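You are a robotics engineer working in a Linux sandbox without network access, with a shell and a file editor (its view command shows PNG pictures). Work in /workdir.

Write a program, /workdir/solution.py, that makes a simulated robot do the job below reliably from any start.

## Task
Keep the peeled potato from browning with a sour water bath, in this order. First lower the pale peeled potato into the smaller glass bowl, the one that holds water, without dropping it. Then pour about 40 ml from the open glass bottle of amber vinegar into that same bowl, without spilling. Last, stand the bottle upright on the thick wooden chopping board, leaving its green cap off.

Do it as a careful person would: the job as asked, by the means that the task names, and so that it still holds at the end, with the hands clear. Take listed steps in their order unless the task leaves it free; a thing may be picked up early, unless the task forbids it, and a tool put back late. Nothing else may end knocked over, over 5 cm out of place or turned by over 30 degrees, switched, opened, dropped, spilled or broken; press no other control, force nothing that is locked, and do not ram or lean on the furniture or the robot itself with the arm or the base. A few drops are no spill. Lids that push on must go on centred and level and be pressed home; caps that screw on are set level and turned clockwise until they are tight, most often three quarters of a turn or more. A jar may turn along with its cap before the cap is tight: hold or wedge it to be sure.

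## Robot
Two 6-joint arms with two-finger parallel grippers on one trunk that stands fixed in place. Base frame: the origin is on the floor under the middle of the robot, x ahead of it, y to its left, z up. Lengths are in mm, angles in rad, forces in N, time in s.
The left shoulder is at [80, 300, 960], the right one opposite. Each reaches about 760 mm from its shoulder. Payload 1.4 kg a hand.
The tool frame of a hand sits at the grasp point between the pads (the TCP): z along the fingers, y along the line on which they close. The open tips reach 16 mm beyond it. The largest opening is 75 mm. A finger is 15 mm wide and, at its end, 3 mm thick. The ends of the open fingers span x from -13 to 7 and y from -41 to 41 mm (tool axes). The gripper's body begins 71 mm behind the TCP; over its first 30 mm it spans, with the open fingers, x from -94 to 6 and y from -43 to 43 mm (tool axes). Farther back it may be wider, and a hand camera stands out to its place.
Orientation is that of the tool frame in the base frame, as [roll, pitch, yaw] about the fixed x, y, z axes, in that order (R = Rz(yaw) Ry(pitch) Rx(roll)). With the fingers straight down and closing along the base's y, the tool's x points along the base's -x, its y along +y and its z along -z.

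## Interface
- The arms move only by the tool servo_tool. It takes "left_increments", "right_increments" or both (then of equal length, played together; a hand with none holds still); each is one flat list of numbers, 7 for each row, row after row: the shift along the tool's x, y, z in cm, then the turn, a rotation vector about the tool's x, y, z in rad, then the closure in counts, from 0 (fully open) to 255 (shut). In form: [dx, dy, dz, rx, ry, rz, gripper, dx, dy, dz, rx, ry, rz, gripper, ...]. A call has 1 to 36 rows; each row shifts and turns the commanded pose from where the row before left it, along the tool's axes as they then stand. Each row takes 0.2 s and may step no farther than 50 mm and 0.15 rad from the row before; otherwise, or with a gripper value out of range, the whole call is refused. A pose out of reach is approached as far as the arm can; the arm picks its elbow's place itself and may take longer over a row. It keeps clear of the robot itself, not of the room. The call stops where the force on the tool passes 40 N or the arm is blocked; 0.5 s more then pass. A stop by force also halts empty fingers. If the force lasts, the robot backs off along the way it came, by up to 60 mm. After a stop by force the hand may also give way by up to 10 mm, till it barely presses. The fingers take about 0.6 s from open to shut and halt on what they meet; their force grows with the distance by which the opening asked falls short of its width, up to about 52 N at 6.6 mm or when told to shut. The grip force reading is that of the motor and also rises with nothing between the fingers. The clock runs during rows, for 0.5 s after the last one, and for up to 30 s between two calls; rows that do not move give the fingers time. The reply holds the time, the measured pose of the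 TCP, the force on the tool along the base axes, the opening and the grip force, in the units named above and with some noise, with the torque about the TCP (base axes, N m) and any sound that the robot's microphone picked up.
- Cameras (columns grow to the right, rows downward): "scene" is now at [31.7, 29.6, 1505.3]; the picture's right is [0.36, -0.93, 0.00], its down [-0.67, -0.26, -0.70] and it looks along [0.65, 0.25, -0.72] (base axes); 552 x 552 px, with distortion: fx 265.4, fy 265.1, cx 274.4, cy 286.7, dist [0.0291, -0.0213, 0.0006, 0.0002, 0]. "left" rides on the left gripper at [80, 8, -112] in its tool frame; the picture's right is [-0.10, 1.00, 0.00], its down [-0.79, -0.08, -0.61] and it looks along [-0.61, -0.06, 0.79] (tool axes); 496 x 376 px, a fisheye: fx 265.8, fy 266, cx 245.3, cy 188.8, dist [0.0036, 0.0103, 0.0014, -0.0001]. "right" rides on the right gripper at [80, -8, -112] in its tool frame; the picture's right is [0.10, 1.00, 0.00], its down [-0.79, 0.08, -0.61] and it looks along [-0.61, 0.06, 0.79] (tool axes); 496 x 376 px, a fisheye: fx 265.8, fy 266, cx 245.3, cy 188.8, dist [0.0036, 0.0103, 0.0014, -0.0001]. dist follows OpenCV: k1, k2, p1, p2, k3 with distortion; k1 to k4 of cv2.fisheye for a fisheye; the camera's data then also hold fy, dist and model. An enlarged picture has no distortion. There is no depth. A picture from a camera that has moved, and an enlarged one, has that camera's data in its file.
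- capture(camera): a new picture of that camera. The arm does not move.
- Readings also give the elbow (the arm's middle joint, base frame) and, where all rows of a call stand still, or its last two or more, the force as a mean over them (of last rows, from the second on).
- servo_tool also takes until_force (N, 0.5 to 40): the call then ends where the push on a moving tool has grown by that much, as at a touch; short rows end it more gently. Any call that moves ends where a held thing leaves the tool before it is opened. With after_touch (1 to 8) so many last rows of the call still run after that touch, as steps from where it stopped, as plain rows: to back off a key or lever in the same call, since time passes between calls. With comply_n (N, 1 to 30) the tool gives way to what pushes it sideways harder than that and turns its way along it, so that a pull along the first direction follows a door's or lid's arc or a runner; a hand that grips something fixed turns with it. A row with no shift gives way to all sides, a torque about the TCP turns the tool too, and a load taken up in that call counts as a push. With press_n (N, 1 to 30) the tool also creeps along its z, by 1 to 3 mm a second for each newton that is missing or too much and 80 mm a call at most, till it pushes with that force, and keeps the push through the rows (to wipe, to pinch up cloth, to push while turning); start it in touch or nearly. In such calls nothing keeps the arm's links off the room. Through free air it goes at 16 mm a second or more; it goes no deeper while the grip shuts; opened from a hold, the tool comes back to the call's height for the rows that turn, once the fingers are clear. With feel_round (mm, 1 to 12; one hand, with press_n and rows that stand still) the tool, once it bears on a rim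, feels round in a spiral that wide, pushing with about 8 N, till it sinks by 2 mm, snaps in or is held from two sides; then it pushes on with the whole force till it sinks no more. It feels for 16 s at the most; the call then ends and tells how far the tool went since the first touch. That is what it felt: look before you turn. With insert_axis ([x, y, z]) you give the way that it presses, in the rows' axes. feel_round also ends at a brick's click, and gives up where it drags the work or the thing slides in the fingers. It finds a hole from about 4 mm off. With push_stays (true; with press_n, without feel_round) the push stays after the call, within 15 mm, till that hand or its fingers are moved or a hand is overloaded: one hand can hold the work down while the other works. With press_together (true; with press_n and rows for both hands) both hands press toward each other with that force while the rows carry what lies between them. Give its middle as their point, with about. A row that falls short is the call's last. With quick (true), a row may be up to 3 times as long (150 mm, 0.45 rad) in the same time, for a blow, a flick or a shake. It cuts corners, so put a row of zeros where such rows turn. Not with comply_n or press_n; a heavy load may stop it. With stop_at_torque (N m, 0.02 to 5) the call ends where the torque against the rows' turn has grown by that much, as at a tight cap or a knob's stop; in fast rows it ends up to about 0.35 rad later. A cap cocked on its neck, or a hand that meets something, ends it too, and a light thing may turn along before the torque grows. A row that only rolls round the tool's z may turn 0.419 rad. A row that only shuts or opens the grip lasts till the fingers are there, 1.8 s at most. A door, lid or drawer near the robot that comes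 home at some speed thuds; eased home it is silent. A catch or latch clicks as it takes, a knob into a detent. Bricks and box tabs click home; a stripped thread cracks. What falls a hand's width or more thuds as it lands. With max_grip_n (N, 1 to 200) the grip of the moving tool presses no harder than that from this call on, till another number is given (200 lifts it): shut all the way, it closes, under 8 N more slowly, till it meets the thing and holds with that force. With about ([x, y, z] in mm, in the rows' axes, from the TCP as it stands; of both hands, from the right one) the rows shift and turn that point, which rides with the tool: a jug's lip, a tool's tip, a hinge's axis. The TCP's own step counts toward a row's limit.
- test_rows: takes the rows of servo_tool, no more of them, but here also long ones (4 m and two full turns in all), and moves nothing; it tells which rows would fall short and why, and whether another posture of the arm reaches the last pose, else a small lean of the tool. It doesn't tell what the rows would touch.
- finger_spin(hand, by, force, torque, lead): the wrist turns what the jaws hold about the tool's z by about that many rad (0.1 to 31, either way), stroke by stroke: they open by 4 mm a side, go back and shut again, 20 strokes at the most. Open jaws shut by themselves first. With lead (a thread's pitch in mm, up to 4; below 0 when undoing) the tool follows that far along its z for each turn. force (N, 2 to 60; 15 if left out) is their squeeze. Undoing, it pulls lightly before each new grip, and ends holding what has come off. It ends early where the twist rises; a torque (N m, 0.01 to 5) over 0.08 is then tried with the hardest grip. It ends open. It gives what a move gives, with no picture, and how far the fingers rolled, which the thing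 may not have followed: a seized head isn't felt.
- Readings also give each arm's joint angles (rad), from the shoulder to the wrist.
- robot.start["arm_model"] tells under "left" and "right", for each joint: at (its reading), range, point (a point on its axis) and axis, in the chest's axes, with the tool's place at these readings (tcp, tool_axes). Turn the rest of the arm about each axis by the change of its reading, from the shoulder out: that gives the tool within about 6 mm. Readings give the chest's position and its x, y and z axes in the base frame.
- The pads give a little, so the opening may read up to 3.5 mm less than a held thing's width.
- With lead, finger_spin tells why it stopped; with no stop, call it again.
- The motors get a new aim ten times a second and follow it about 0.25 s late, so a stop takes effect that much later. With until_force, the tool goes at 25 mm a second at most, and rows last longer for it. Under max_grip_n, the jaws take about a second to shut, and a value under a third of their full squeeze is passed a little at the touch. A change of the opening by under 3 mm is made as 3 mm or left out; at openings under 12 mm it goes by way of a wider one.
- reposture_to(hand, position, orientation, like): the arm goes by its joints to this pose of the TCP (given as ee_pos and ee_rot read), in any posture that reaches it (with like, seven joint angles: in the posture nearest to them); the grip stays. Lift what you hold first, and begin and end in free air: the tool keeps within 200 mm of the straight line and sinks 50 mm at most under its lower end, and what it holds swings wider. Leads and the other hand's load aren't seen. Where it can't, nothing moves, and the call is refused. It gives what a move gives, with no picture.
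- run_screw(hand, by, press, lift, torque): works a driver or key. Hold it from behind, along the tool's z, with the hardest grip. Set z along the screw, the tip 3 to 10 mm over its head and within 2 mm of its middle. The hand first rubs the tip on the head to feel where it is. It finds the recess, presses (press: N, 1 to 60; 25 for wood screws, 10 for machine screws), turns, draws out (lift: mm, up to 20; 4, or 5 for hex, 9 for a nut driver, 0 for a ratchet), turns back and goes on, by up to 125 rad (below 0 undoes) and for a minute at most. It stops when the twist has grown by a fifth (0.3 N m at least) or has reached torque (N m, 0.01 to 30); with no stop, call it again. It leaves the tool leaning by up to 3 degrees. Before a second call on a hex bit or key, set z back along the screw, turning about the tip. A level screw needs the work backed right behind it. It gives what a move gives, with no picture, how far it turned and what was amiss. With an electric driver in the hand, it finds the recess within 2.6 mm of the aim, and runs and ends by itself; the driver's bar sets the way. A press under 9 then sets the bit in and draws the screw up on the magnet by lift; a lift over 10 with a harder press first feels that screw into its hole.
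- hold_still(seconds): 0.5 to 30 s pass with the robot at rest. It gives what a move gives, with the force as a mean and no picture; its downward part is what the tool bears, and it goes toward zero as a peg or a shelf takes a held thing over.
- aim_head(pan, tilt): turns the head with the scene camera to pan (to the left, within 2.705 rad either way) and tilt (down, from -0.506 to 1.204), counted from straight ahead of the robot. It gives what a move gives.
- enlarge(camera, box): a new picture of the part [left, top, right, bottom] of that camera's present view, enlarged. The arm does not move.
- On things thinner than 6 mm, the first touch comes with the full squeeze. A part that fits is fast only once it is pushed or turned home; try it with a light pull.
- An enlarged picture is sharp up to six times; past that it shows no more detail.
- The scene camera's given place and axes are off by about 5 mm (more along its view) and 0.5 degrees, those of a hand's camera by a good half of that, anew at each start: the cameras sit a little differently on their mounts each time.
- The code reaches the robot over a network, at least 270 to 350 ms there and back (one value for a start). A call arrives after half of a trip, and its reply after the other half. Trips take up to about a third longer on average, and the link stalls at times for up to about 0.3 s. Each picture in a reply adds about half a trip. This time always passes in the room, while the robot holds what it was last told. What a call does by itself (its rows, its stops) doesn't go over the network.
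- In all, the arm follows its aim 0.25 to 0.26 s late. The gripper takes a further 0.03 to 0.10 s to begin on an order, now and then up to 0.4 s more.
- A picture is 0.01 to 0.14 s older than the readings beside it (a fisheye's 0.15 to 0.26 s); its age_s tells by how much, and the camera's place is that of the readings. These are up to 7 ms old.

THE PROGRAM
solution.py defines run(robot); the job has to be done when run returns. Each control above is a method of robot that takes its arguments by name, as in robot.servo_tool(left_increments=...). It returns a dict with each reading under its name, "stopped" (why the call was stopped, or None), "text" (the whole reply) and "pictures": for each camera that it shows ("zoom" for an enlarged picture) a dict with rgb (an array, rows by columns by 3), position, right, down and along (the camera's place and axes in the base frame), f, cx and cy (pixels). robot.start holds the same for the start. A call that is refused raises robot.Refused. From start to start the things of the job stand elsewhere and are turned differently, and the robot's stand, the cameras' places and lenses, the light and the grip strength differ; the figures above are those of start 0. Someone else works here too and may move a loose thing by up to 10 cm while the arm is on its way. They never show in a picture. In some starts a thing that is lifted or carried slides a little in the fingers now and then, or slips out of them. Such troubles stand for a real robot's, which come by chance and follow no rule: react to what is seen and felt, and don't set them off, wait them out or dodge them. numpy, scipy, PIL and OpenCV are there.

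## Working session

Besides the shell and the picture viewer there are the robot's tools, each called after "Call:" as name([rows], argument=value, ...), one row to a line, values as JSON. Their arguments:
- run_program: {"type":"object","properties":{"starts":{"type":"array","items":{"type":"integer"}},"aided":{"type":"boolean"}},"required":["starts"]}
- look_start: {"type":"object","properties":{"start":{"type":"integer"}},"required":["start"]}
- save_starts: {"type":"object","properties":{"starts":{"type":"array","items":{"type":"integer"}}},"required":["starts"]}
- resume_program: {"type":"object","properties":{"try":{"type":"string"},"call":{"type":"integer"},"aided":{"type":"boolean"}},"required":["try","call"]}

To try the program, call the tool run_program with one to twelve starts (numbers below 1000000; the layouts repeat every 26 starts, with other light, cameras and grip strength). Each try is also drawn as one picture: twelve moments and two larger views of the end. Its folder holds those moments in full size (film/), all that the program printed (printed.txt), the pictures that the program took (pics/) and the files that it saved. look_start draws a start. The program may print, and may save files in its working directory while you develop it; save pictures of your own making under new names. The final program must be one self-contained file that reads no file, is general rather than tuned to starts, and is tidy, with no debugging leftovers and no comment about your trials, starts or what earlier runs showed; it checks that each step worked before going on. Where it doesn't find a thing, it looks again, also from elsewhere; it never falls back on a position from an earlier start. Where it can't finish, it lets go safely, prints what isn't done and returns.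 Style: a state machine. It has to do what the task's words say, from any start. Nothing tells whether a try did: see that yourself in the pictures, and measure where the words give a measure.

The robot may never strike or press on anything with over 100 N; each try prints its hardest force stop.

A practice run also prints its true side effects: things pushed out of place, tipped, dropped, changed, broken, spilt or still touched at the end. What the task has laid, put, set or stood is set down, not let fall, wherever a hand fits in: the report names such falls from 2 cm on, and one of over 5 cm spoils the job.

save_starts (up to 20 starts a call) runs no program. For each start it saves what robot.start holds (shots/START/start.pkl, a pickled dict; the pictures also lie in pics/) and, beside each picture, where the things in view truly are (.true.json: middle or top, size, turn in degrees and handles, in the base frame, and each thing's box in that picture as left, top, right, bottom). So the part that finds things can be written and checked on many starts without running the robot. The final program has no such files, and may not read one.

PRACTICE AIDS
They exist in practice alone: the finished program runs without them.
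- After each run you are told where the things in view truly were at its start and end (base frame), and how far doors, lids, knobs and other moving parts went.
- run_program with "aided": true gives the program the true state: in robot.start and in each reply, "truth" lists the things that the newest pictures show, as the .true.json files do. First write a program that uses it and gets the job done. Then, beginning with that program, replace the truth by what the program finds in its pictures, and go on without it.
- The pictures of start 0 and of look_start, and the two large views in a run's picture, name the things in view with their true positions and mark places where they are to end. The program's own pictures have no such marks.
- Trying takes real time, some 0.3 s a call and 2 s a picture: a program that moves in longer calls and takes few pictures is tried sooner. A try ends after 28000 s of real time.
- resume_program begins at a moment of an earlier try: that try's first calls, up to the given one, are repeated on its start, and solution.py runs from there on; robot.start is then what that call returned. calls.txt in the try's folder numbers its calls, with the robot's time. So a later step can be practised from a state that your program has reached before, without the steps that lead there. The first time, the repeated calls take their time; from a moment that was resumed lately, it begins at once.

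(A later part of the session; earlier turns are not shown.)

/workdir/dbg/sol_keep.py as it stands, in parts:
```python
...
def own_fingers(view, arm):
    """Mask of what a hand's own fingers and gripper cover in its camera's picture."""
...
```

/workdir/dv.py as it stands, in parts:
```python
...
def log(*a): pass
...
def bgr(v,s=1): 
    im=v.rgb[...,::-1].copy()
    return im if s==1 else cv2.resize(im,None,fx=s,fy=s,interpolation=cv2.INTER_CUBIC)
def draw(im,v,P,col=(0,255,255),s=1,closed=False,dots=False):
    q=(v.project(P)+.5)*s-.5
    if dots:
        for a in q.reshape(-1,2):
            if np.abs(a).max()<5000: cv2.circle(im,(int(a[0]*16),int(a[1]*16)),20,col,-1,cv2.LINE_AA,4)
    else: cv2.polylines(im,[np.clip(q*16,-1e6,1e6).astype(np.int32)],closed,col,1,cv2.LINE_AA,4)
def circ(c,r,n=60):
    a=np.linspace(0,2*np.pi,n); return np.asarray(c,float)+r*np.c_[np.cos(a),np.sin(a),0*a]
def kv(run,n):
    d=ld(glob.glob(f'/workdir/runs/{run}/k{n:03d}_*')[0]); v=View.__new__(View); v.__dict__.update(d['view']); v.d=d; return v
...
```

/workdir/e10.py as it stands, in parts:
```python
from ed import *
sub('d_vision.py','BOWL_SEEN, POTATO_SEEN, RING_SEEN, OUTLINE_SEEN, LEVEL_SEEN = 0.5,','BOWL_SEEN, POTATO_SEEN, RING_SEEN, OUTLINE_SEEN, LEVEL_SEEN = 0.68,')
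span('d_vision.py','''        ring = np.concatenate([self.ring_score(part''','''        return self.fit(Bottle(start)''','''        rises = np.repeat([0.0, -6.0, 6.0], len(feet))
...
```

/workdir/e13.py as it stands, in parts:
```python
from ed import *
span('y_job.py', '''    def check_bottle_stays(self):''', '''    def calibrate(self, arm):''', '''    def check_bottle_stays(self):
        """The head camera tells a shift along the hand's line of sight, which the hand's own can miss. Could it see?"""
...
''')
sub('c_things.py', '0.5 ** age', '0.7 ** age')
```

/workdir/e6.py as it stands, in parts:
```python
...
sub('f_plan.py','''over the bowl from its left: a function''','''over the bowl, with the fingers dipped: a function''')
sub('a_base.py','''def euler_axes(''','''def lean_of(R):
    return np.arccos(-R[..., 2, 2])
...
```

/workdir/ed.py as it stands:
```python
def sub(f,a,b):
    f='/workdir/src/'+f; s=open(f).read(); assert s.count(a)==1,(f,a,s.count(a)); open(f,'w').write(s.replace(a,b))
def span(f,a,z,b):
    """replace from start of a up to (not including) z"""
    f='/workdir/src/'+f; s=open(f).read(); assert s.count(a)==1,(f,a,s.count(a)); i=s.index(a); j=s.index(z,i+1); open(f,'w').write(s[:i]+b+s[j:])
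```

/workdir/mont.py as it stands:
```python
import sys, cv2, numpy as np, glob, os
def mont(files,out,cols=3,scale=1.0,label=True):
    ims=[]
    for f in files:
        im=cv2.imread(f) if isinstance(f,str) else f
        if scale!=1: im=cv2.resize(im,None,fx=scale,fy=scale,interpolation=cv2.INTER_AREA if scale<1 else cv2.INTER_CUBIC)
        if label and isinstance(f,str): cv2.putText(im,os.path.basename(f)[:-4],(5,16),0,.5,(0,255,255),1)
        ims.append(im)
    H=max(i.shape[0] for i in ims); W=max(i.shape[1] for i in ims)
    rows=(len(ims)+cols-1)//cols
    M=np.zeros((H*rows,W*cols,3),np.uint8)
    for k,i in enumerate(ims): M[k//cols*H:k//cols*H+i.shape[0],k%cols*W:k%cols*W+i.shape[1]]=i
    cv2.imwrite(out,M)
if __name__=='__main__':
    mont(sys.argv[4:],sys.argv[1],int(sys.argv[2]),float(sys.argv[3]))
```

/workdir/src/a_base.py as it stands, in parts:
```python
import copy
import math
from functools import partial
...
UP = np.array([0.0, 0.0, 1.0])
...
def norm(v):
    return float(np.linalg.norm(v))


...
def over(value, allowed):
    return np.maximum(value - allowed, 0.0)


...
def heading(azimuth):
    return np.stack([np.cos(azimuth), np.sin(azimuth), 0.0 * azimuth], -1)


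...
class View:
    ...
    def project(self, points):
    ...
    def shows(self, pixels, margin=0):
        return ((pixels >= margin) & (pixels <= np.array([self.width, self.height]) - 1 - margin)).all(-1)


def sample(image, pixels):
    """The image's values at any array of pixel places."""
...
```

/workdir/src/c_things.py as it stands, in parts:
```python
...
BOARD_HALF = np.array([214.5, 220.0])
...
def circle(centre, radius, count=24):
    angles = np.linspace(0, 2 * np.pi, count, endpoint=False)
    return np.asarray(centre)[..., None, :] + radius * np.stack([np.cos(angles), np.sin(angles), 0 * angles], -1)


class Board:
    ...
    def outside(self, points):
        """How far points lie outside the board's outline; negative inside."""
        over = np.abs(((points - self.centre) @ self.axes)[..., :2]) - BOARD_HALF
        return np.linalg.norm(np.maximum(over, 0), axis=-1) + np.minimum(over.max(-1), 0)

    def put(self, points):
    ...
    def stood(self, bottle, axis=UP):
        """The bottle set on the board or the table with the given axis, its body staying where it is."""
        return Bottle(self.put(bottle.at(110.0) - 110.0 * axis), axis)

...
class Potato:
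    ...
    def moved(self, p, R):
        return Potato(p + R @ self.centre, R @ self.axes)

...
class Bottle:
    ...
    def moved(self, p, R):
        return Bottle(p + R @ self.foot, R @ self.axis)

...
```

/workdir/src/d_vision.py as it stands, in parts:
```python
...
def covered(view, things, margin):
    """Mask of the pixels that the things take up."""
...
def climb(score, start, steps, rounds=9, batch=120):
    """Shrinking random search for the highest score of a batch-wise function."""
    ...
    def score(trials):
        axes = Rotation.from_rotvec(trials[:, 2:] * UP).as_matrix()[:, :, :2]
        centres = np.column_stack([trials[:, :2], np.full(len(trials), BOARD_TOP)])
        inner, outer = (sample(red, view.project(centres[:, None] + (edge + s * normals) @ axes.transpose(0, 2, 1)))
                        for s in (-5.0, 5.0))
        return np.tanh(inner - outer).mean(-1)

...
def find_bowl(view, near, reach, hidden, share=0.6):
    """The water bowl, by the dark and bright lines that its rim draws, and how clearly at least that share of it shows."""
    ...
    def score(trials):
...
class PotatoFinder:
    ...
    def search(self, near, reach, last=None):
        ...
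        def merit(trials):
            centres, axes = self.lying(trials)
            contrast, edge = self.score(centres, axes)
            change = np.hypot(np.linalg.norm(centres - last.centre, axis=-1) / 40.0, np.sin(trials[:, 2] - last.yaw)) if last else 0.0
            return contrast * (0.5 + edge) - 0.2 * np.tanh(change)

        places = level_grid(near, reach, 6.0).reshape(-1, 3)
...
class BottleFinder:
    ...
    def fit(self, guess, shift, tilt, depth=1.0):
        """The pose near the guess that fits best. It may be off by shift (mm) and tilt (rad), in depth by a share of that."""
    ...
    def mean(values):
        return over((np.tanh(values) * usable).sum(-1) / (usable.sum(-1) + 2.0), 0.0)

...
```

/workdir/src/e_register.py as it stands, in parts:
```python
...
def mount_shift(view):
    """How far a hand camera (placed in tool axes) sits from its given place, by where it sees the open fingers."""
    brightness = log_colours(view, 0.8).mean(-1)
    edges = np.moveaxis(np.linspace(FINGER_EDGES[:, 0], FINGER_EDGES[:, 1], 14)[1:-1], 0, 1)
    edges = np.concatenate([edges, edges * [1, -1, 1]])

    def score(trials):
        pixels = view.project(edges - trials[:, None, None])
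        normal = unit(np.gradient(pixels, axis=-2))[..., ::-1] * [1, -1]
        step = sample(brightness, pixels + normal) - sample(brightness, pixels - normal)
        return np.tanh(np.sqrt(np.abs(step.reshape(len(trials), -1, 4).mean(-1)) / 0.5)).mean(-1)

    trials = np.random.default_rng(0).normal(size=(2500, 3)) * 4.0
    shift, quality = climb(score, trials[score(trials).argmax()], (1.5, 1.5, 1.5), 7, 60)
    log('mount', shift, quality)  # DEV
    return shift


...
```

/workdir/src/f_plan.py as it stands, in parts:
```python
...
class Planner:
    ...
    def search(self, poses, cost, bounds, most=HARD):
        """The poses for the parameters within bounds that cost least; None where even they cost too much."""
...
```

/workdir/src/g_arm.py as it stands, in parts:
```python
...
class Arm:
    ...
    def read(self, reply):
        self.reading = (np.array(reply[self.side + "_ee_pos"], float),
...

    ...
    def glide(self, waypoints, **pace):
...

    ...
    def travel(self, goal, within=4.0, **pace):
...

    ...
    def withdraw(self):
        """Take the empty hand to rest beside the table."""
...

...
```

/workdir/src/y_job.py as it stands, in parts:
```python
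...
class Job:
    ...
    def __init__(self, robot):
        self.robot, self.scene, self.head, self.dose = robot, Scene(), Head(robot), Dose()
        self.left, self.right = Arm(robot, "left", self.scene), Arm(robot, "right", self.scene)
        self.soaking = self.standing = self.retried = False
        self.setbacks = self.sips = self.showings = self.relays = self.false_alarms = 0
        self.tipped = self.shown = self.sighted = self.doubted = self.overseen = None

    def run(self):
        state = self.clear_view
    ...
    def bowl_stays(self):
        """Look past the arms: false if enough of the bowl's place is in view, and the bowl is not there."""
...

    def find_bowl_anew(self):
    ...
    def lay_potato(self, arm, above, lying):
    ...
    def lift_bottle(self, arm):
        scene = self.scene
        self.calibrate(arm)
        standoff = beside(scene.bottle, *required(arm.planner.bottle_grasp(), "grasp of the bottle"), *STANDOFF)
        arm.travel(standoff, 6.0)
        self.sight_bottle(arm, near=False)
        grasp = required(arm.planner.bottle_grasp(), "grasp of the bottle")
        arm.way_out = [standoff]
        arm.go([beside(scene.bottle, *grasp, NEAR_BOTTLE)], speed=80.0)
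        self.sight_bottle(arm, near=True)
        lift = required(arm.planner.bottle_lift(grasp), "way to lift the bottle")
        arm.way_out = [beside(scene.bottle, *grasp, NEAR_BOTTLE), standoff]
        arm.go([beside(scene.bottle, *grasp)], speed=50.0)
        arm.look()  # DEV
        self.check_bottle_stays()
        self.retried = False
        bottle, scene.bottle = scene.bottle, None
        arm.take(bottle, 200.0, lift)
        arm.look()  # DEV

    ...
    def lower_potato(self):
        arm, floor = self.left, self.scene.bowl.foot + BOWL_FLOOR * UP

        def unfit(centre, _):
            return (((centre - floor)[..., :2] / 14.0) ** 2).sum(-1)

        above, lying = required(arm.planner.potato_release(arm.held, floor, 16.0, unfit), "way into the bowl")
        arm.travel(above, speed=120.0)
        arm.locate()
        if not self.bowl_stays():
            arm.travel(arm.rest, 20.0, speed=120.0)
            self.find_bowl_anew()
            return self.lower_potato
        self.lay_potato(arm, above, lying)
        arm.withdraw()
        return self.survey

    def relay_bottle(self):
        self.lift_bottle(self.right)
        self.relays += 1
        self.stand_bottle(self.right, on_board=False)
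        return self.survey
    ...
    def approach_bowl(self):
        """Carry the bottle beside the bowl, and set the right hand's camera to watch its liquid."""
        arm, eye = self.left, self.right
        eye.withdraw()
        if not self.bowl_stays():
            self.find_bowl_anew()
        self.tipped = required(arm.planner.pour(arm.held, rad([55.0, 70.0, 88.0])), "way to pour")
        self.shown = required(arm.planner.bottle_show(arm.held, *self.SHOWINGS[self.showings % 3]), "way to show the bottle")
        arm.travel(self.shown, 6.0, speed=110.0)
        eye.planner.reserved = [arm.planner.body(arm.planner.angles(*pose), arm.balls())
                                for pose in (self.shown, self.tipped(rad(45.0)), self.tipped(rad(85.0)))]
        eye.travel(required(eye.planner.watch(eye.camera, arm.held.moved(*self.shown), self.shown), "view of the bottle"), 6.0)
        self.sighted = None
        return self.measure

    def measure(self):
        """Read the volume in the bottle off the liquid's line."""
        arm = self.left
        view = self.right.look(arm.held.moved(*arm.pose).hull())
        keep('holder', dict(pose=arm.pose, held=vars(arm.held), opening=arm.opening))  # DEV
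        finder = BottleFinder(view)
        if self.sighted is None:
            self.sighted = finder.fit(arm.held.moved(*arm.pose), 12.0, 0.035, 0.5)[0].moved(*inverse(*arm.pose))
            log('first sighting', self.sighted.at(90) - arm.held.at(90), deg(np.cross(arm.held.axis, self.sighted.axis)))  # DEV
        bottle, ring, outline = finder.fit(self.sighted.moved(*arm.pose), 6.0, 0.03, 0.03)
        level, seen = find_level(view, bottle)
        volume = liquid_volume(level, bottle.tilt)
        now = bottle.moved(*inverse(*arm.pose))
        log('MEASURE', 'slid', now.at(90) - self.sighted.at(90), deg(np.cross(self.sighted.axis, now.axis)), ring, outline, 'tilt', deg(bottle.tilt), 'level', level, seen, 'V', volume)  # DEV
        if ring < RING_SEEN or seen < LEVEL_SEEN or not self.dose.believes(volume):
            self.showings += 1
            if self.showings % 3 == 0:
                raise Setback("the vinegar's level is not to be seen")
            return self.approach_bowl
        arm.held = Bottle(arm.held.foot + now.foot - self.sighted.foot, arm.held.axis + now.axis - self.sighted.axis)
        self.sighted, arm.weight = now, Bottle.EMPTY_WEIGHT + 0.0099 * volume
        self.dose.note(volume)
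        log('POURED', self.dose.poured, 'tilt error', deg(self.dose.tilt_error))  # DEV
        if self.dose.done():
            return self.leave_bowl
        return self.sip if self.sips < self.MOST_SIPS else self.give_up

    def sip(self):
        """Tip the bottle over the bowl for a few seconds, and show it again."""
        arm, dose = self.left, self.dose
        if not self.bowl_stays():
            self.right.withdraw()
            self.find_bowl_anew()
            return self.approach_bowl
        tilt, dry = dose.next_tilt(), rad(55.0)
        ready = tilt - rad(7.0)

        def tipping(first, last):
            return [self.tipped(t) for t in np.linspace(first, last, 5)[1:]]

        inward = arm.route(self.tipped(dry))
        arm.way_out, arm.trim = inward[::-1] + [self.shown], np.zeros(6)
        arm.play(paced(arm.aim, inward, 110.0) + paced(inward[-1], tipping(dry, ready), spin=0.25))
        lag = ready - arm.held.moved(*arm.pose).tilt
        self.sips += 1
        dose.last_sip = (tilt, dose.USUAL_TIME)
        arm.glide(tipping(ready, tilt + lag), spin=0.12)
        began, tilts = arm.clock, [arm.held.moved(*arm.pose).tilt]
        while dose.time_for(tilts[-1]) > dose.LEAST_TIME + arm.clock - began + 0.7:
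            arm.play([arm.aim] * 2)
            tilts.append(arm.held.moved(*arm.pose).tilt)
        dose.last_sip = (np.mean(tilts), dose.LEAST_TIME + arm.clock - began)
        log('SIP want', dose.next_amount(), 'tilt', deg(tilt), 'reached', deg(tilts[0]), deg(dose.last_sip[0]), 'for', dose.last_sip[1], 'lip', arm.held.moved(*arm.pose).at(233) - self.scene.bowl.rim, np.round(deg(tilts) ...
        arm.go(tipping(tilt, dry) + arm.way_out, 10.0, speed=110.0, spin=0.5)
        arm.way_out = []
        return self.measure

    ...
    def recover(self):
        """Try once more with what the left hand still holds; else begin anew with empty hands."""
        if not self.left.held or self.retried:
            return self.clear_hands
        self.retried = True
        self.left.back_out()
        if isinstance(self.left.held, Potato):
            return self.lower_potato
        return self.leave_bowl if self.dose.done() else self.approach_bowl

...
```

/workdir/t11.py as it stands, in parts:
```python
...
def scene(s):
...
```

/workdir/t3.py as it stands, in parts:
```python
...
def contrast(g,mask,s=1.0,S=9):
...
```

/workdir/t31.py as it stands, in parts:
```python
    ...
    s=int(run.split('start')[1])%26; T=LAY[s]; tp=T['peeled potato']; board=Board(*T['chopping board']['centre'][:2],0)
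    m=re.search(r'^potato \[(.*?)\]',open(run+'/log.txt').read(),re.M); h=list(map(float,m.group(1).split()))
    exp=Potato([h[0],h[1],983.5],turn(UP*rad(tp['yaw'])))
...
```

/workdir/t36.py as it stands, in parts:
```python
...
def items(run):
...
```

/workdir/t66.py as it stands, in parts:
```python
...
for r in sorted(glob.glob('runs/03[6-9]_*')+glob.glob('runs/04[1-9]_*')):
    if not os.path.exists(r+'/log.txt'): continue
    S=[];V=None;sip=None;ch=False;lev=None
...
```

View /workdir/dbg/m.png

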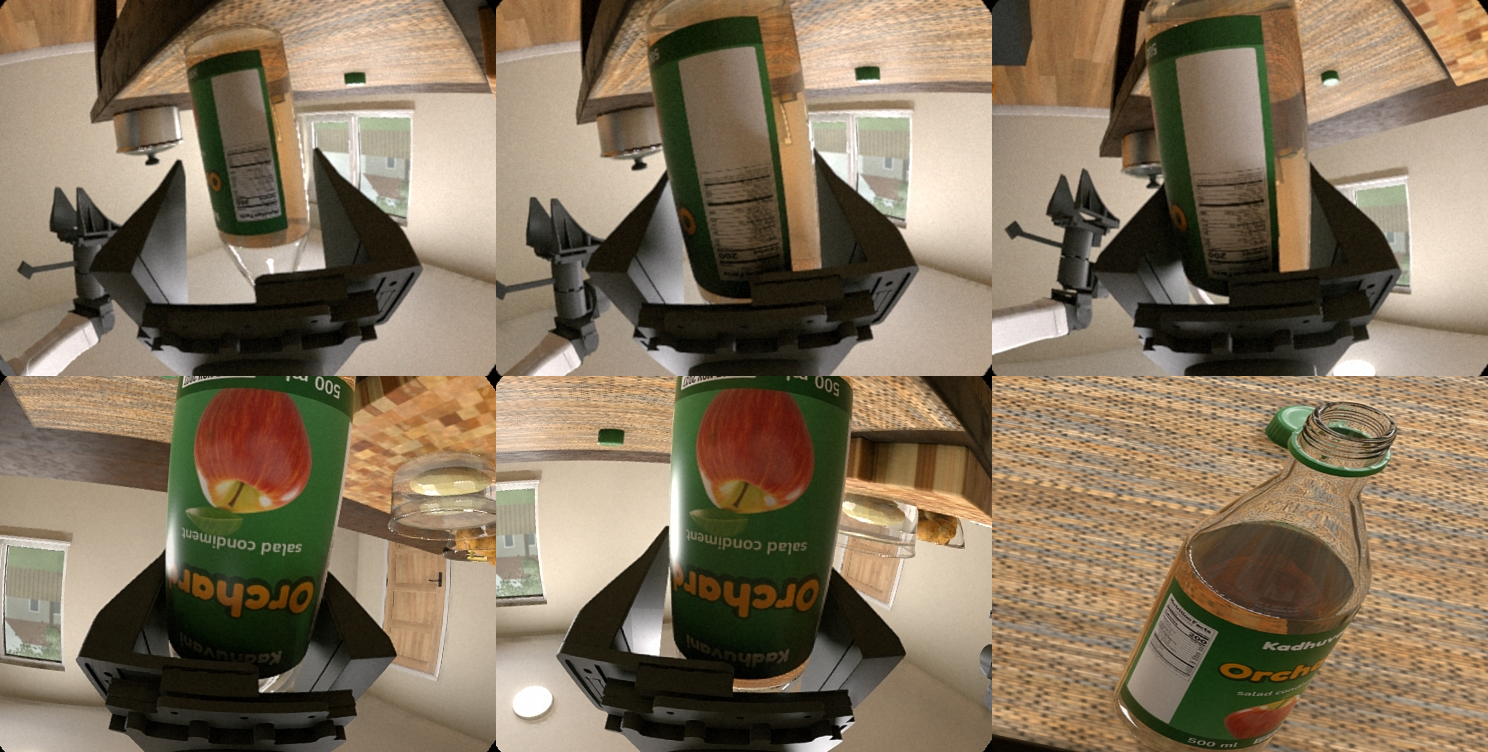

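```bash
cd /workdir && cat > t70.py <<'E'
from dv import *
import re
rows=[]
for r in sorted(glob.glob('runs/03[7-9]_*')+glob.glob('runs/04[12]_*')):
    L=open(r+'/log.txt').read().split('\n'); ax=None; S=[]
    for i,l in enumerate(L):
        if l=='STATE approach_bowl':
            p=[x for x in L[i:i+10] if x.startswith('plan')][0]; az,aside=eval(p[5:p.index(']')+1])[:2]
            ax=np.cross(UP,heading(np.array(az-np.pi/2+aside)))
        if l=='STATE sip':
            j=i+1; mv=[]
            while not L[j].startswith(('SIP','STATE')):
                if L[j].startswith('  move'): mv.append(np.array(re.findall(r'\[(.*?)\]',L[j])[2].split(),float)@ax)
                j+=1
            if L[j].startswith('SIP'):
                p=L[j].split(); S.append((-mv[0],-mv[1],float(p[6])-float(p[4])))
    S=np.array(S); rows.append(S)
    print(r[5:],'ready lag',np.round(S[:,0],1).tolist(),'final',np.round(S[:,1],1).tolist())
d=lambda f:(lambda e:'%.3f %.3f max %.2f n %d'%(e.mean(),e.std(),e.max(),len(e)))(np.array([f(S,k) for S in rows for k in range(3,len(S))]))
print('ready',d(lambda S,k:S[k,0]-S[k,1]))
print('prev final',d(lambda S,k:S[k-1,1]-S[k,1]))
print('mean final',d(lambda S,k:S[:k,1].mean()-S[k,1]))
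for w in (.3,.5,.7): print('mix',w,d(lambda S,k:S[:k,1].mean()+w*(S[k,0]-S[:k,0].mean())-S[k,1]))
E
python3 t70.py | tail -26
```

```text
037_start130 ready lag [0.1, 0.3, 0.1, -0.5, 0.0, -0.3] final [0.0, -0.1, 0.1, 0.0, -0.2, -0.4]
037_start132 ready lag [0.3, 0.2, 0.4, 0.3, 0.1, 0.2, 0.3] final [0.2, 0.5, 0.5, -0.1, -0.0, -0.1, -0.0]
037_start134 ready lag [0.6, 0.5, 0.8, 0.6, 0.7, 0.6, 0.7, 0.7] final [0.5, 0.4, 0.3, 0.4, 0.7, 0.8, 0.5, 0.5]
037_start137 ready lag [0.9, 0.4, 0.7, 0.4, 0.6, 0.7, 0.7] final [0.8, 0.7, 0.4, 0.7, 0.7, 0.5, 0.5]
037_start144 ready lag [0.2, 0.1, 0.0, 0.2, 0.0, 0.1, 0.2] final [0.1, 0.2, 0.1, 0.2, -0.0, -0.0, -0.3]
037_start145 ready lag [-0.2, -0.3, -0.2, 0.1, -0.1, 0.2, 0.0, 0.2] final [-0.0, -0.5, -0.0, -0.1, 0.2, -0.1, -0.1, -0.1]
037_start147 ready lag [-0.3, -0.1, -0.4, -0.0, -0.4, -0.1, 0.1] final [-0.3, -0.2, -0.2, -0.0, -0.4, 0.0, -0.2]
037_start150 ready lag [-0.1, -0.0, 0.1, -0.2, 0.1, 0.1] final [-0.5, -0.5, 0.1, -0.3, -0.2, 0.2]
037_start152 ready lag [-0.3, -0.3, -0.4, -0.1, -0.3] final [-0.3, -0.3, 0.1, -0.2, -0.4]
037_start153 ready lag [0.1, -0.0, -0.0, 0.1, -0.2] final [0.3, -0.3, -0.1, -0.2, 0.4]
037_start154 ready lag [0.3, 0.0, 0.1, 0.3, 0.3, 0.3, 0.1] final [-0.1, -0.1, 0.2, 0.2, -0.1, 0.3, 0.6]
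037_start155 ready lag [0.0, -0.1, 0.1, 0.2, 0.1, -0.1] final [-0.1, 0.1, -0.3, 0.1, 0.2, 0.0]
038_start147 ready lag [-0.4, -0.3, -0.1, -0.4, -0.2, -0.0] final [-0.0, -0.2, -0.6, -0.1, -0.7, -0.3]
038_start2 ready lag [-0.0, -0.0, 0.1, 0.1, -0.1, 0.1, 0.4, -0.0] final [-0.1, -0.2, 0.1, -0.4, 0.1, 0.1, 0.1, 0.3]Traceback (most recent call last):
  File "/workdir/t70.py", line 18, in <module>
    print(r[5:],'ready lag',np.round(S[:,0],1).tolist(),'final',np.round(S[:,1],1).tolist())
                                     ~^^^^^
IndexError: too many indices for array: array is 1-dimensional, but 2 were indexed
```

```bash
cd /workdir && sed -i 's/    S=np.array(S); rows.append(S)/    if not S: continue\n    S=np.array(S); rows.append(S)/' t70.py && python3 t70.py | tail -22
```

```text
041_start129876 ready lag [-0.1, -0.0, 0.3, 0.1, -0.2, 0.1, 0.1] final [-0.3, 0.1, -0.3, 0.1, -0.3, 0.2, 0.1]
041_start260019 ready lag [0.6, 0.8, 0.8, 0.6, 1.0, 0.9] final [0.9, 0.7, 0.9, 1.0, 0.9, 1.0]
041_start395561 ready lag [0.4, 0.3, 0.2, 0.2, 0.5, 0.4, 0.2] final [0.4, 0.3, 0.0, 0.1, 0.3, 0.2, 0.2]
041_start473390 ready lag [0.1, -0.1, -0.1, -0.1, 0.3, 0.1, 0.2] final [0.2, 0.1, 0.0, -0.1, -0.3, -0.0, 0.2]
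041_start48213 ready lag [1.2, 1.4, 1.1, 1.1, 1.0, 1.2, 1.1] final [1.1, 0.7, 1.1, 0.8, 0.8, 1.0, 0.7]
041_start517342 ready lag [0.1, 0.1, -0.0, 0.2, -0.0, 0.3, 0.3, 0.0] final [0.3, 0.4, -0.0, -0.2, -0.1, -0.3, 0.1, 0.2]
041_start5527 ready lag [0.1, -0.0, -0.4, -0.2, -0.2, -0.2, -0.0] final [-0.1, -0.1, -0.3, -0.4, -0.2, -0.0, -0.0]
041_start664428 ready lag [0.3, 0.2, -0.0, -0.2, 0.1, 0.2] final [0.2, -0.1, -0.2, -0.4, 0.0, -0.2]
041_start731205 ready lag [-0.1, 0.2, 0.4, 0.2, 0.1, 0.1] final [-0.1, -0.1, -0.3, -0.1, 0.2, -0.2]
041_start840653 ready lag [0.0, 0.0, 0.3, 0.1, 0.0, 0.3, 0.3, 0.4, 0.0] final [0.1, -0.1, 0.1, 0.0, 0.1, 0.4, 0.3, 0.0, 0.4]
041_start88004 ready lag [0.0, -0.2, -0.3, -0.1, 0.1, 0.2, 0.4] final [0.3, -0.1, -0.1, -0.1, -0.0, -0.1, 0.3]
041_start902771 ready lag [-0.1, 0.2, 0.2, 0.2, 0.2, 0.2, 0.2] final [-0.1, -0.3, 0.2, -0.0, 0.3, 0.4, 0.2]
042_start11 ready lag [0.4, 0.1, 0.1, 0.2] final [-0.0, 0.1, 0.1, 0.3]
042_start2 ready lag [-0.1, -0.1, -0.1, -0.1, 0.0, 0.1, 0.0] final [-0.6, 0.1, 0.1, -0.4, -0.1, -0.1, -0.1]
042_start7 ready lag [0.3, 0.6] final [0.5, -0.3]
042_start8 ready lag [0.1, -0.1, 0.3, -0.0, 0.2, 0.1, 0.6] final [0.3, 0.2, 0.2, 0.2, 0.5, 0.2, 0.1]
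ready 0.079 0.238 max 0.56 n 121
prev final -0.013 0.254 max 0.60 n 121
mean final -0.022 0.217 max 0.50 n 121
mix 0.3 -0.008 0.217 max 0.49 n 121
mix 0.5 0.001 0.224 max 0.49 n 121
mix 0.7 0.010 0.237 max 0.53 n 121
```

```bash
cd /workdir && for r in runs/041_*; do awk '/STATE lower_potato/{f=1} f&&/^bowl/{printf "head %s ",$(NF-1)} f&&/^locate/{printf "locate %s ",$3} /borne/{if(f){print ""; exit}}' $r/log.txt; done; cat > t71.py <<'E'
from dv import *
import re
ims=[]
class A: pass
for r in sorted(glob.glob('runs/041_*'))+sorted(glob.glob('runs/037_*')):
    run=r[5:]
    b=[l for l in open(r+'/log.txt') if l.startswith('bowl')][0]; foot=np.append(np.array(re.search(r'\[(.*?)\]',b)[1].split(),float),960)
    for f in sorted(glob.glob(r+'/k*_left.pkl')):
        v=kv(run,int(os.path.basename(f)[1:4])); h=v.d['held']
        if h and 'axes' in h:
            a=A(); a.opening=52; a.pose=v.d['pose']
            hid=own_fingers(v,a)|covered(v,[Potato(h['centre'],h['axes']).moved(*a.pose)],6)
            q=v.project(circle(foot+86*UP,97.5)); use=((1-sample(hid.astype(np.float32),q))*v.shows(q,3)).mean()
            B,s=find_bowl(v,foot,12.0,hid,share=0.3)
            fs=[find_bowl(v,foot+d,12.0,hid,share=0.3)[1] for d in ([40,45,0],[-40,30,0],[0,-50,0],[-40,-30,0],[35,-20,0])]
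            print(run,'use %.2f'%use,B.foot-foot,'%.2f'%s,np.round(fs,2).tolist())
            im=bgr(v); draw(im,v,circ(B.rim,95.5)); im[hid]//=2; ims.append(im)
            break
cv2.imwrite('dbg/m.png',np.vstack([np.hstack(ims[:3]),np.hstack(ims[3:6])]))
E
python3 t71.py
```

```text
head 0.995 
head 0.98 
locate 12 head 0.977 
head 0.955 
locate 14 head 0.973 
head 0.972 
head 0.96 
locate 11 head 0.973 
locate 17 head 0.986 
locate 20 head 0.959 
head 0.981 
locate 14 head 0.962 
041_start129876 use 0.71 [-1.7 -0.2  0. ] 0.67 [0.25, 0.32, 0.23, 0.34, 0.3]
041_start260019 use 0.62 [4.4 0.7 0. ] 0.66 [0.2, 0.38, 0.2, 0.29, 0.49]
041_start395561 use 0.62 [ 2.1 -1.4  0. ] 0.80 [0.2, 0.39, 0.23, 0.36, 0.51]
041_start473390 use 0.67 [ 3.3 -1.   0. ] 0.66 [0.15, 0.26, 0.12, 0.2, 0.39]
041_start48213 use 0.67 [1.  4.1 0. ] 0.75 [0.25, 0.36, 0.23, 0.2, 0.41]
041_start517342 use 0.62 [6.2 2.8 0. ] 0.69 [0.2, 0.39, 0.26, 0.36, 0.49]
041_start5527 use 0.75 [ 4.3 -2.3  0. ] 0.63 [0.2, 0.31, 0.25, 0.26, 0.34]
041_start664428 use 0.67 [-3.3 -3.3  0. ] 0.48 [0.17, 0.34, 0.17, 0.25, 0.3]
041_start731205 use 0.67 [-3.3 10.7  0. ] 0.64 [0.2, 0.35, 0.3, 0.29, 0.29]
041_start840653 use 0.61 [7.5 2.1 0. ] 0.66 [0.21, 0.33, 0.28, 0.4, 0.49]
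041_start88004 use 0.58 [8.4 1.9 0. ] 0.58 [0.17, 0.31, 0.22, 0.32, 0.45]
041_start902771 use 0.67 [1.8 2.3 0. ] 0.81 [0.25, 0.38, 0.24, 0.27, 0.3]
037_start130 use 0.67 [-3.3  0.1  0. ] 0.81 [0.25, 0.4, 0.21, 0.41, 0.39]
037_start132 use 0.71 [ 1.5 -2.9  0. ] 0.58 [0.14, 0.27, 0.2, 0.2, 0.24]
037_start134 use 0.62 [ 0.7 -1.8  0. ] 0.66 [0.18, 0.31, 0.21, 0.3, 0.29]
037_start137 use 0.67 [4.1 9.  0. ] 0.67 [0.24, 0.42, 0.32, 0.36, 0.31]
037_start144 use 0.71 [0.5 0.8 0. ] 0.73 [0.16, 0.35, 0.25, 0.3, 0.33]
037_start145 use 0.67 [ 4.8 -1.1  0. ] 0.59 [0.21, 0.31, 0.23, 0.17, 0.37]
037_start147 use 0.67 [-0.6 -0.1  0. ] 0.78 [0.19, 0.36, 0.22, 0.33, 0.27]
037_start150 use 0.58 [1.2 4.  0. ] 0.65 [0.21, 0.43, 0.25, 0.29, 0.4]
037_start152 use 0.62 [0.8 0.7 0. ] 0.82 [0.22, 0.42, 0.3, 0.43, 0.46]
037_start153 use 0.62 [ 3.6 -3.1  0. ] 0.83 [0.22, 0.38, 0.4, 0.43, 0.57]
037_start154 use 0.62 [3.3 4.2 0. ] 0.75 [0.22, 0.41, 0.21, 0.37, 0.48]
037_start155 use 0.67 [-3.   0.8  0. ] 0.85 [0.24, 0.42, 0.18, 0.39, 0.32]
```

View /workdir/dbg/m.png

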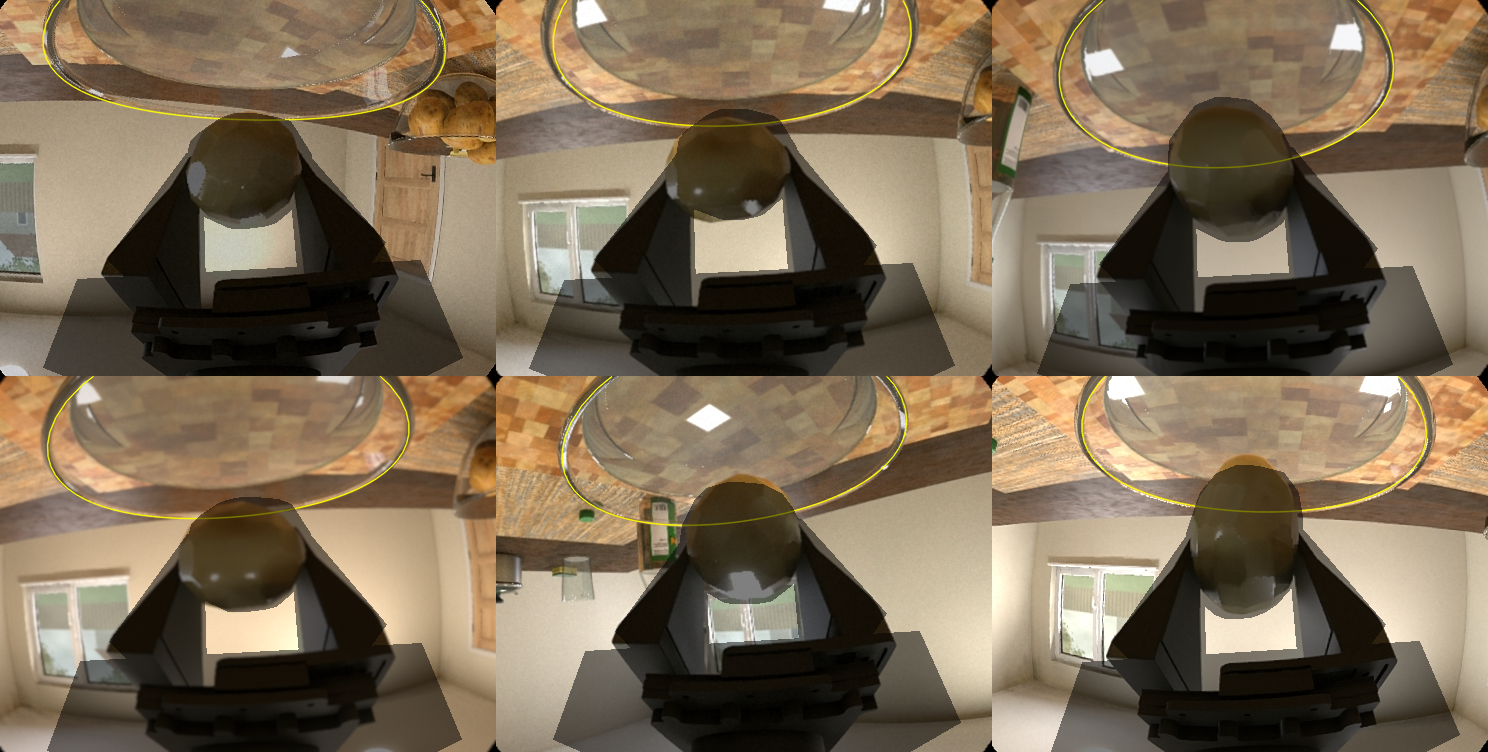

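```bash
cd /workdir && cat > e14.py <<'E'
from ed import *
sub('y_job.py', '''        bottle, scene.bottle = scene.bottle, None
''', '''        bottle, scene.bottle = scene.board.stood(scene.bottle), None  # the jaws set a leaning bottle straight
''')
sub('y_job.py', '''        if not self.bowl_stays():
            arm.travel(arm.rest, 20.0, speed=120.0)
            self.find_bowl_anew()
            return self.lower_potato
        self.lay_potato(arm, above, lying)
        arm.withdraw()
        return self.survey
''', '''        if not self.bowl_stays():
            return self.seek_bowl
        self.lay_potato(arm, above, lying)
        arm.withdraw()
        return self.survey

    def seek_bowl(self):
        """Take the potato out of the head camera's way, and look where the bowl stands now."""
        self.left.travel(self.left.rest, 20.0, speed=120.0)
        self.find_bowl_anew()
        return self.lower_potato
''')
sub('y_job.py', '''        if isinstance(self.left.held, Potato):
            return self.lower_potato
''', '''        if isinstance(self.left.held, Potato):
            return self.seek_bowl
''')
sub('y_job.py', '''        self.sighted = None
        return self.measure
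''', '''        self.sighted, self.lags = None, []
        return self.measure
''')
sub('y_job.py', '''        self.tipped = self.shown = self.sighted = self.doubted = self.overseen = None
''', '''        self.tipped = self.shown = self.sighted = self.doubted = self.overseen = None
        self.lags = []  # by how much the bottle's tilt has trailed its aim
''')
sub('y_job.py', '''        lag = ready - arm.held.moved(*arm.pose).tilt
        self.sips += 1
        dose.last_sip = (tilt, dose.USUAL_TIME)
        arm.glide(tipping(ready, tilt + lag), spin=0.12)
        began, tilts = arm.clock, [arm.held.moved(*arm.pose).tilt]
''', '''        self.lags.append(ready - arm.held.moved(*arm.pose).tilt)
        self.sips += 1
        aim, dose.last_sip = tilt + np.median(self.lags), (tilt, dose.USUAL_TIME)
        arm.glide(tipping(ready, aim), spin=0.12)
        began, tilts = arm.clock, [arm.held.moved(*arm.pose).tilt]
        self.lags.append(aim - tilts[0])
''')
E
python3 e14.py; sed -n '/def sip/,/def leave_bowl/p' src/y_job.py; grep -h MEASURE runs/041_*/log.txt runs/037_*/log.txt | python3 -c "
import sys,re,numpy as np
A=np.array([np.array(' '.join(re.findall(r'\[(.*?)\]',l)).split(),float) for l in sys.stdin]); print(A.std(0).round(2),np.abs(A).max(0))"
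```

```text
    def sip(self):
        """Tip the bottle over the bowl for a few seconds, and show it again."""
        arm, dose = self.left, self.dose
        if not self.bowl_stays():
            self.right.withdraw()
            self.find_bowl_anew()
            return self.approach_bowl
        tilt, dry = dose.next_tilt(), rad(55.0)
        ready = tilt - rad(7.0)

        def tipping(first, last):
            return [self.tipped(t) for t in np.linspace(first, last, 5)[1:]]

        inward = arm.route(self.tipped(dry))
        arm.way_out, arm.trim = inward[::-1] + [self.shown], np.zeros(6)
        arm.play(paced(arm.aim, inward, 110.0) + paced(inward[-1], tipping(dry, ready), spin=0.25))
        self.lags.append(ready - arm.held.moved(*arm.pose).tilt)
        self.sips += 1
        aim, dose.last_sip = tilt + np.median(self.lags), (tilt, dose.USUAL_TIME)
        arm.glide(tipping(ready, aim), spin=0.12)
        began, tilts = arm.clock, [arm.held.moved(*arm.pose).tilt]
        self.lags.append(aim - tilts[0])
        while dose.time_for(tilts[-1]) > dose.LEAST_TIME + arm.clock - began + 0.7:
            arm.play([arm.aim] * 2)
            tilts.append(arm.held.moved(*arm.pose).tilt)
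        dose.last_sip = (np.mean(tilts), dose.LEAST_TIME + arm.clock - began)
        log('SIP want', dose.next_amount(), 'tilt', deg(tilt), 'reached', deg(tilts[0]), deg(dose.last_sip[0]), 'for', dose.last_sip[1], 'lip', arm.held.moved(*arm.pose).at(233) - self.scene.bowl.rim, np.round(deg(tilts), 2).tolist())  # DEV
        arm.go(tipping(tilt, dry) + arm.way_out, 10.0, speed=110.0, spin=0.5)
        arm.way_out = []
        return self.measure

    def leave_bowl(self):
[0.36 0.06 0.33 0.   0.11 0.  ] [1.2 0.1 1.3 0.  0.5 0. ]
```

```bash
cd /workdir && python3 - <<'E'
import pickle,glob,re,numpy as np
L=pickle.load(open('layouts.pkl','rb')); print(type(L), list(L.items())[0] if isinstance(L,dict) else L[0])
E
for r in runs/041_* runs/037_* runs/036_*; do s=${r##*start}; echo "$s L$((s%26)) $(grep -m1 '^potato \[' $r/log.txt | cut -c1-32) | $(grep -m1 '^bottle' $r/log.txt | cut -c1-32) | $(grep -m1 '^bowl' $r/log.txt | cut -c1-20)"; done | sort -k2.2n
```

```text
<class 'list'> {'peeled potato': {'name': 'peeled potato', 'centre': [513.0, 108.0, 983.0], 'size': [108.0, 54.0, 47.0], 'yaw': 173.0, 'tilt': 3, 'foot_top_z': [957.0, 1009.0]}, 'glass water bowl': {'name': 'glass water bowl', 'centre': [540.0, 268.0, 1003.0], 'size': [195.0, 195.0, 86.0], 'yaw': 90.0, 'tilt': 0, 'foot_top_z': [960.0, 1046.0], 'box': [174, 253, 296, 316]}, 'vinegar bottle': {'name': 'vinegar bottle', 'centre': [475.0, -62.0, 1038.0], 'size': [66.0, 66.0, 233.0], 'yaw': 127.0, 'tilt': 0, 'foot_top_z': [921.0, 1155.0], 'box': [-63, 215, 91, 424]}, 'chopping board': {'name': 'chopping board', 'centre': [540.0, 278.0, 940.0], 'size': [440.0, 429.0, 40.0], 'yaw': 90.0, 'tilt': 0, 'foot_top_z': [920.0, 960.0], 'box': [31, 124, 449, 265]}, 'saucepan lid': {'name': 'saucepan lid', 'centre': [442.0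, -602.0, 1035.0], 'size': [180.0, 180.0, 58.0], 'yaw': -70.0, 'tilt': 0, 'foot_top_z': [1006.0, 1065.0], 'handles': [[442.0, -602.0, 1058.0]]}, 'saucepan': {'name': 'saucepan', 'centre': [470.0, -680.0, 969.0], 'size': [344.0, 178.0, 97.0], 'yaw': -70.0, 'tilt': 0, 'foot_top_z': [920.0, 1017.0], 'handles': [[507.0, -783.0, 1005.0]]}, 'potato': {'name': 'potato', 'centre': [525.0, 657.0, 997.0], 'size': [90.0, 66.0, 58.0], 'yaw': 33.0, 'tilt': 5, 'foot_top_z': [965.0, 1029.0], 'box': [475, 272, 502, 293]}}
105 L1 potato [525.4 -28.2  -0. ] 0.768 | bottle [ 650.3 -163.6  919.4] 0. | bowl [608.6 159.8] 0
109 L5 potato [597.6  48.    0.2] 0.671 | bottle [482.9 -99.3 920.6] 1.058 | bowl [597.8 217.9] 0
110 L6 potato [559.   73.5   0.1] 0.775 | bottle [489.9 -87.9 918.9] 1.15  | bowl [590.8 220.3] 0
112 L8 potato [601.8 102.2  -0.2] 0.69  | bottle [ 552.1 -107.4  920.6] 1. | bowl [588.7 265. ] 0
115 L11 potato [608.5  -4.4   2.8] 0.698 | bottle [ 652.8 -105.3  920.1] 1. | bowl [587.7 161.3] 0
117 L13 potato [419.4 110.8   1.9] 0.825 | bottle [ 578.5 -130.2  921. ] 0. | bowl [590.1 210.6] 0
129876 L6 potato [553.3  74.8   0.1] 0.741 | bottle [480.8 -88.4 920.6] 0.782 | bowl [584.3 221.8] 0
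130 L0 potato [516.2 122.3  -0.2] 0.753 | bottle [485.1 -48.8 920. ] 1.163 | bowl [545.2 283.5] 0
132 L2 potato [580.4  56.6  -0. ] 0.711 | bottle [ 537.6 -150.4  921.9] 1. | bowl [596.6 211.7] 0
134 L4 potato [519.9  54.6   0.3] 0.76  | bottle [723.5 -91.8 919.9] 0.54  | bowl [580.3 217.5] 0
137 L7 potato [440.4 134.3   1.7] 0.754 | bottle [662.7 -96.7 921.2] 0.203 | bowl [594.3 214.1] 0
144 L14 potato [549.7  50.2   0.1] 0.74  | bottle [ 519.6 -104.2  922.9] 0. | bowl [595.8 226.7] 0
145 L15 potato [523.1  51.6   0.4] 0.803 | bottle [708.7 -31.3 918.1] 0.749 | bowl [585.9 225.3] 0
147 L17 potato [514.5  99.2   0.5] 0.803 | bottle [689.  -27.6 920.7] 0.649 | bowl [531.9 275.6] 0
150 L20 potato [437.3 118.9   1.2] 0.842 | bottle [ 568.4 -133.4  919.8] 1. | bowl [599.5 229.1] 0
152 L22 potato [503.3  50.    2.3] 0.787 | bottle [ 506.8 -117.9  921.8] 0. | bowl [538.1 223.6] 0
153 L23 potato [456.5  75.6  -0.2] 0.779 | bottle [588.7 -16.2 917.2] 0.201 | bowl [536.  257.3] 0
154 L24 potato [430.5 120.1   0.3] 0.827 | bottle [484.2 -58.7 922. ] 0.314 | bowl [591.8 274.5] 0
155 L25 potato [541.9 100.1   0.3] 0.733 | bottle [425.2 -43.7 919.5] 0.269 | bowl [545.8 266.6] 0
260019 L19 potato [632.6  72.    0.2] 0.663 | bottle [ 629.1 -112.9  921.8] 0. | bowl [604.1 219.4] 0
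395561 L23 potato [459.8  88.3  -0.2] 0.748 | bottle [593.5  -1.5 917.3] 0.635 | bowl [539.1 271.8] 0
473390 L8 potato [593.8 111.2  -0.2] 0.59  | bottle [ 548.  -101.   920.2] 1. | bowl [578.9 273.5] 0
48213 L9 potato [554.   39.1  -0.1] 0.752 | bottle [731.9 -63.8 922. ] 1.471 | bowl [599.  214.6] 0
517342 L20 potato [444.5 107.3   1.1] 0.768 | bottle [ 563.4 -142.5  921. ] 0. | bowl [603.9 214.5] 0
5527 L15 potato [529.   42.4   0.4] 0.802 | bottle [721.4 -43.3 920.7] 1.348 | bowl [592.9 218.2] 0
664428 L24 potato [427.5 119.4   0.3] 0.786 | bottle [487.1 -63.1 920.8] 0.404 | bowl [593.3 275.4] 0
731205 L7 potato [440.1 142.3   1.6] 0.761 | bottle [661.9 -92.5 921.1] 0.455 | bowl [595.8 220.7] 0
840653 L21 potato [399.  128.    1.7] 0.816 | bottle [592.3 -71.2 914.3] 1.848 | bowl [579.8 229.5] 0
88004 L20 potato [426.2 103.8   1.1] 0.753 | bottle [ 552.2 -146.2  915.7] 0. | bowl [583.4 210.2] 0
902771 L25 potato [541.1 100.3   0.3] 0.702 | bottle [427.5 -44.6 915.5] 0.499 | bowl [539.6 265.8] 0
```

```bash
cd /workdir && cat > e15.py <<'E'
from ed import *
sub('a_base.py', 'import copy\n', '''"""Lower the peeled potato into the water bowl, pour about 40 ml of vinegar in, and stand the bottle on the board.

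The head camera finds the things, and the hand cameras correct the arms' readings against the board's grain.
The left arm does the work; the right one brings what the left cannot reach, and its camera reads the
vinegar's level between short pours. The state machine is the class Job at the end of the file.
"""

import copy
''')
sub('e_register.py', '''    shift, quality = climb(score, trials[score(trials).argmax()], (1.5, 1.5, 1.5), 7, 60)
    log('mount', shift, quality)  # DEV
    return shift
''', '''    return climb(score, trials[score(trials).argmax()], (1.5, 1.5, 1.5), 7, 60)[0]
''')
sub('d_vision.py', '''        contrast, edge = self.score(centres, axes)
        log('potato', best, contrast[0], edge[0])  # DEV
        return Potato(centres[0], axes[0]), float(contrast[0])
''', '''        log('potato', best, *[s[0] for s in self.score(centres, axes)])  # DEV
        return Potato(centres[0], axes[0]), float(self.score(centres, axes)[0][0])
''')
sub('y_job.py', '''        bottle, ring, outline = finder.fit(self.sighted.moved(*arm.pose), 6.0, 0.03, 0.03)
''', '''        bottle, ring, _ = finder.fit(self.sighted.moved(*arm.pose), 6.0, 0.03, 0.03)
''')
sub('y_job.py', "now.axis)), ring, outline, 'tilt'", "now.axis)), ring, _, 'tilt'")
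sub('c_things.py', '''        over = np.abs(((points - self.centre) @ self.axes)[..., :2]) - BOARD_HALF
        return np.linalg.norm(np.maximum(over, 0), axis=-1) + np.minimum(over.max(-1), 0)
''', '''        beyond = np.abs(((points - self.centre) @ self.axes)[..., :2]) - BOARD_HALF
        return np.linalg.norm(np.maximum(beyond, 0), axis=-1) + np.minimum(beyond.max(-1), 0)
''')
E
python3 e15.py
cat > final.sh <<'E'
#!/bin/bash
cd /workdir; cat src/a_base.py src/[b-h]_*.py src/y_job.py | grep -v '# DEV$' > solution.py
python3 -m pyflakes solution.py; python3 -c "import ast;ast.parse(open('solution.py').read())"; wc -l solution.py
E
chmod +x final.sh; ./final.sh; grep -nE 'DEV|log\(|keep\(|open\(|pickle|truth|print\(' solution.py; python3 - <<'E'
import ast,re
s=open('/workdir/solution.py').read(); t=ast.parse(s)
names=[n.name for n in ast.walk(t) if isinstance(n,(ast.FunctionDef,ast.ClassDef))]
names+=list(set(re.findall(r'\b[A-Z][A-Z_]{2,}\b',s)))+list(set(re.findall(r'self\.(\w+)',s)))
for n in sorted(set(names)):
    if len(re.findall(r'\b'+n+r'\b',s))<2: print('unused',n)
print(max(len(l) for l in s.split('\n')), sum(len(l)>130 for l in s.split('\n')))
for f in ast.walk(t):
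    if isinstance(f,ast.FunctionDef):
        st={n.id for n in ast.walk(f) if isinstance(n,ast.Name) and isinstance(n.ctx,ast.Store)}|{a.arg for a in f.args.args}
        ld={n.id for n in ast.walk(f) if isinstance(n,ast.Name) and isinstance(n.ctx,ast.Load)}
        if st-ld-{'_','self'}: print(f.name,st-ld-{'_','self'})
E
grep -n '#' solution.py | grep -v -- '-----'; awk 'length>130{print NR": "$0}' solution.py
```

```text
1836 solution.py
465:    return np.log(cv2.GaussianBlur(view.rgb.astype(np.float32), (0, 0), blur) + 10.0)
773:    values = np.log(brightness.astype(np.float32) + 8.0) * weight
1425:                print("Setback:", trouble)
1826:                print("The hands could not be cleared:", trouble)
1832:        print("Not done: " + "; ".join(undone) if undone else "Done", f"({self.dose.poured:.0f} ml poured).")
unused BORDER_REPLICATE
unused INTER_LINEAR
unused TM_CCOEFF_NORMED
unused ZYX
unused ZYZ
139 10
352:    WEIGHT, WIDTHS = 1.4, (45.0, 68.0)  # N, and the openings that a good grasp can read
407:    WANTED, ENOUGH = 40.0, 36.5  # ml
762:    # Churned liquid stands higher than it is; it shows by a deeper amber or by a dark band at its top.
874:NEAR_BOTTLE, STANDOFF = 60.0, (140.0, 35.0)  # back from the grasp of a bottle, and up
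876:CARRYING_LEAN, POURING_LEAN = rad(48.0), rad(54.0)  # held more level, the bottle bends the wrist so far that it counts as blocked
917:    EASY, FAIR, HARD, UNFIT = 4.0, 14.0, 50.0, 100.0  # costs
921:        self.reserved = []  # balls (middles, radii) that the other arm takes up
1197:    STIFFNESS = np.array([80.0, 80.0, 80.0, 10.0, 10.0, 10.0])  # N m / rad
1198:    FRICTION = np.array([0.003, 0.009, 0.006, 0.005, 0.004, 0.005])  # rad by which a joint trails its command
1199:    LOAD_FRICTION = np.array([0.0, 0.0007, 0.001, 0.0011, 0.0, 0.0])  # and more for each newton it bears
1408:    SHOWINGS = ((rad(38.0), -0.05), (rad(33.0), 0.1), (rad(50.0), -0.15))  # the bottle's tilt and azimuth
1417:        self.lags = []  # by how much the bottle's tilt has trailed its aim
1434:    # -- looking
1545:    # -- handling
1598:        bottle, scene.bottle = scene.board.stood(scene.bottle), None  # the jaws set a leaning bottle straight
1618:    # -- states
434:         return self.TILTS[np.abs(self.drained(self.volume, self.TILTS, self.USUAL_TIME) - self.next_amount()).argmin()] - self.tilt_error
626:             change = np.hypot(np.linalg.norm(centres - last.centre, axis=-1) / 40.0, np.sin(trials[:, 2] - last.yaw)) if last else 0.0
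1023:             return self.strain([(p, R)], hand_balls(75.0), gap=45.0) + (((pixel - [245.0, 120.0]) / 30.0) ** 2).sum(-1) + trials[:, 5] ** 2
1040:             return (self.strain([grasp], hand_balls(75.0), potato, 6.0) + self.strain([before, near, lifted], hand_balls(75.0), potato)
1056:             return (self.strain([above, midway, (p, R)], hand_balls(75.0), self.scene.bowl) + unfit(p + R @ held.centre, lengthwise)
1167:     return bottle.foot + np.multiply.outer(height, bottle.axis) + up * UP + 5.0 * R[..., 2] - back * unit(R[..., 2] * [1, 1, 0]), R
1334:         self.play(paced(self.aim, [near], 50.0, 0.35) + paced(near, [down], 25.0) + [down] * 12, np.linspace(self.weight, -2.0, 12))
1542:                               np.cross(bottle.axis, scene.bottle.axis), np.diag([0.0, 0.0, 1 / 3.0, 1 / 0.015, 1 / 0.015, 0.0]) ** 2)
1607:                 return (over(board.outside(foot), -80.0) / 10.0) ** 2 + (over(100.0, bowl.distance(foot + BOWL_HEIGHT * UP)) / 15.0) ** 2
1649:             arm.travel(required(arm.planner.lookout(arm.camera, board.centre - aside * board.axes[:, 1] + 50.0 * UP), "lookout"), 10.0)
python3.13: No module named pyflakes
```

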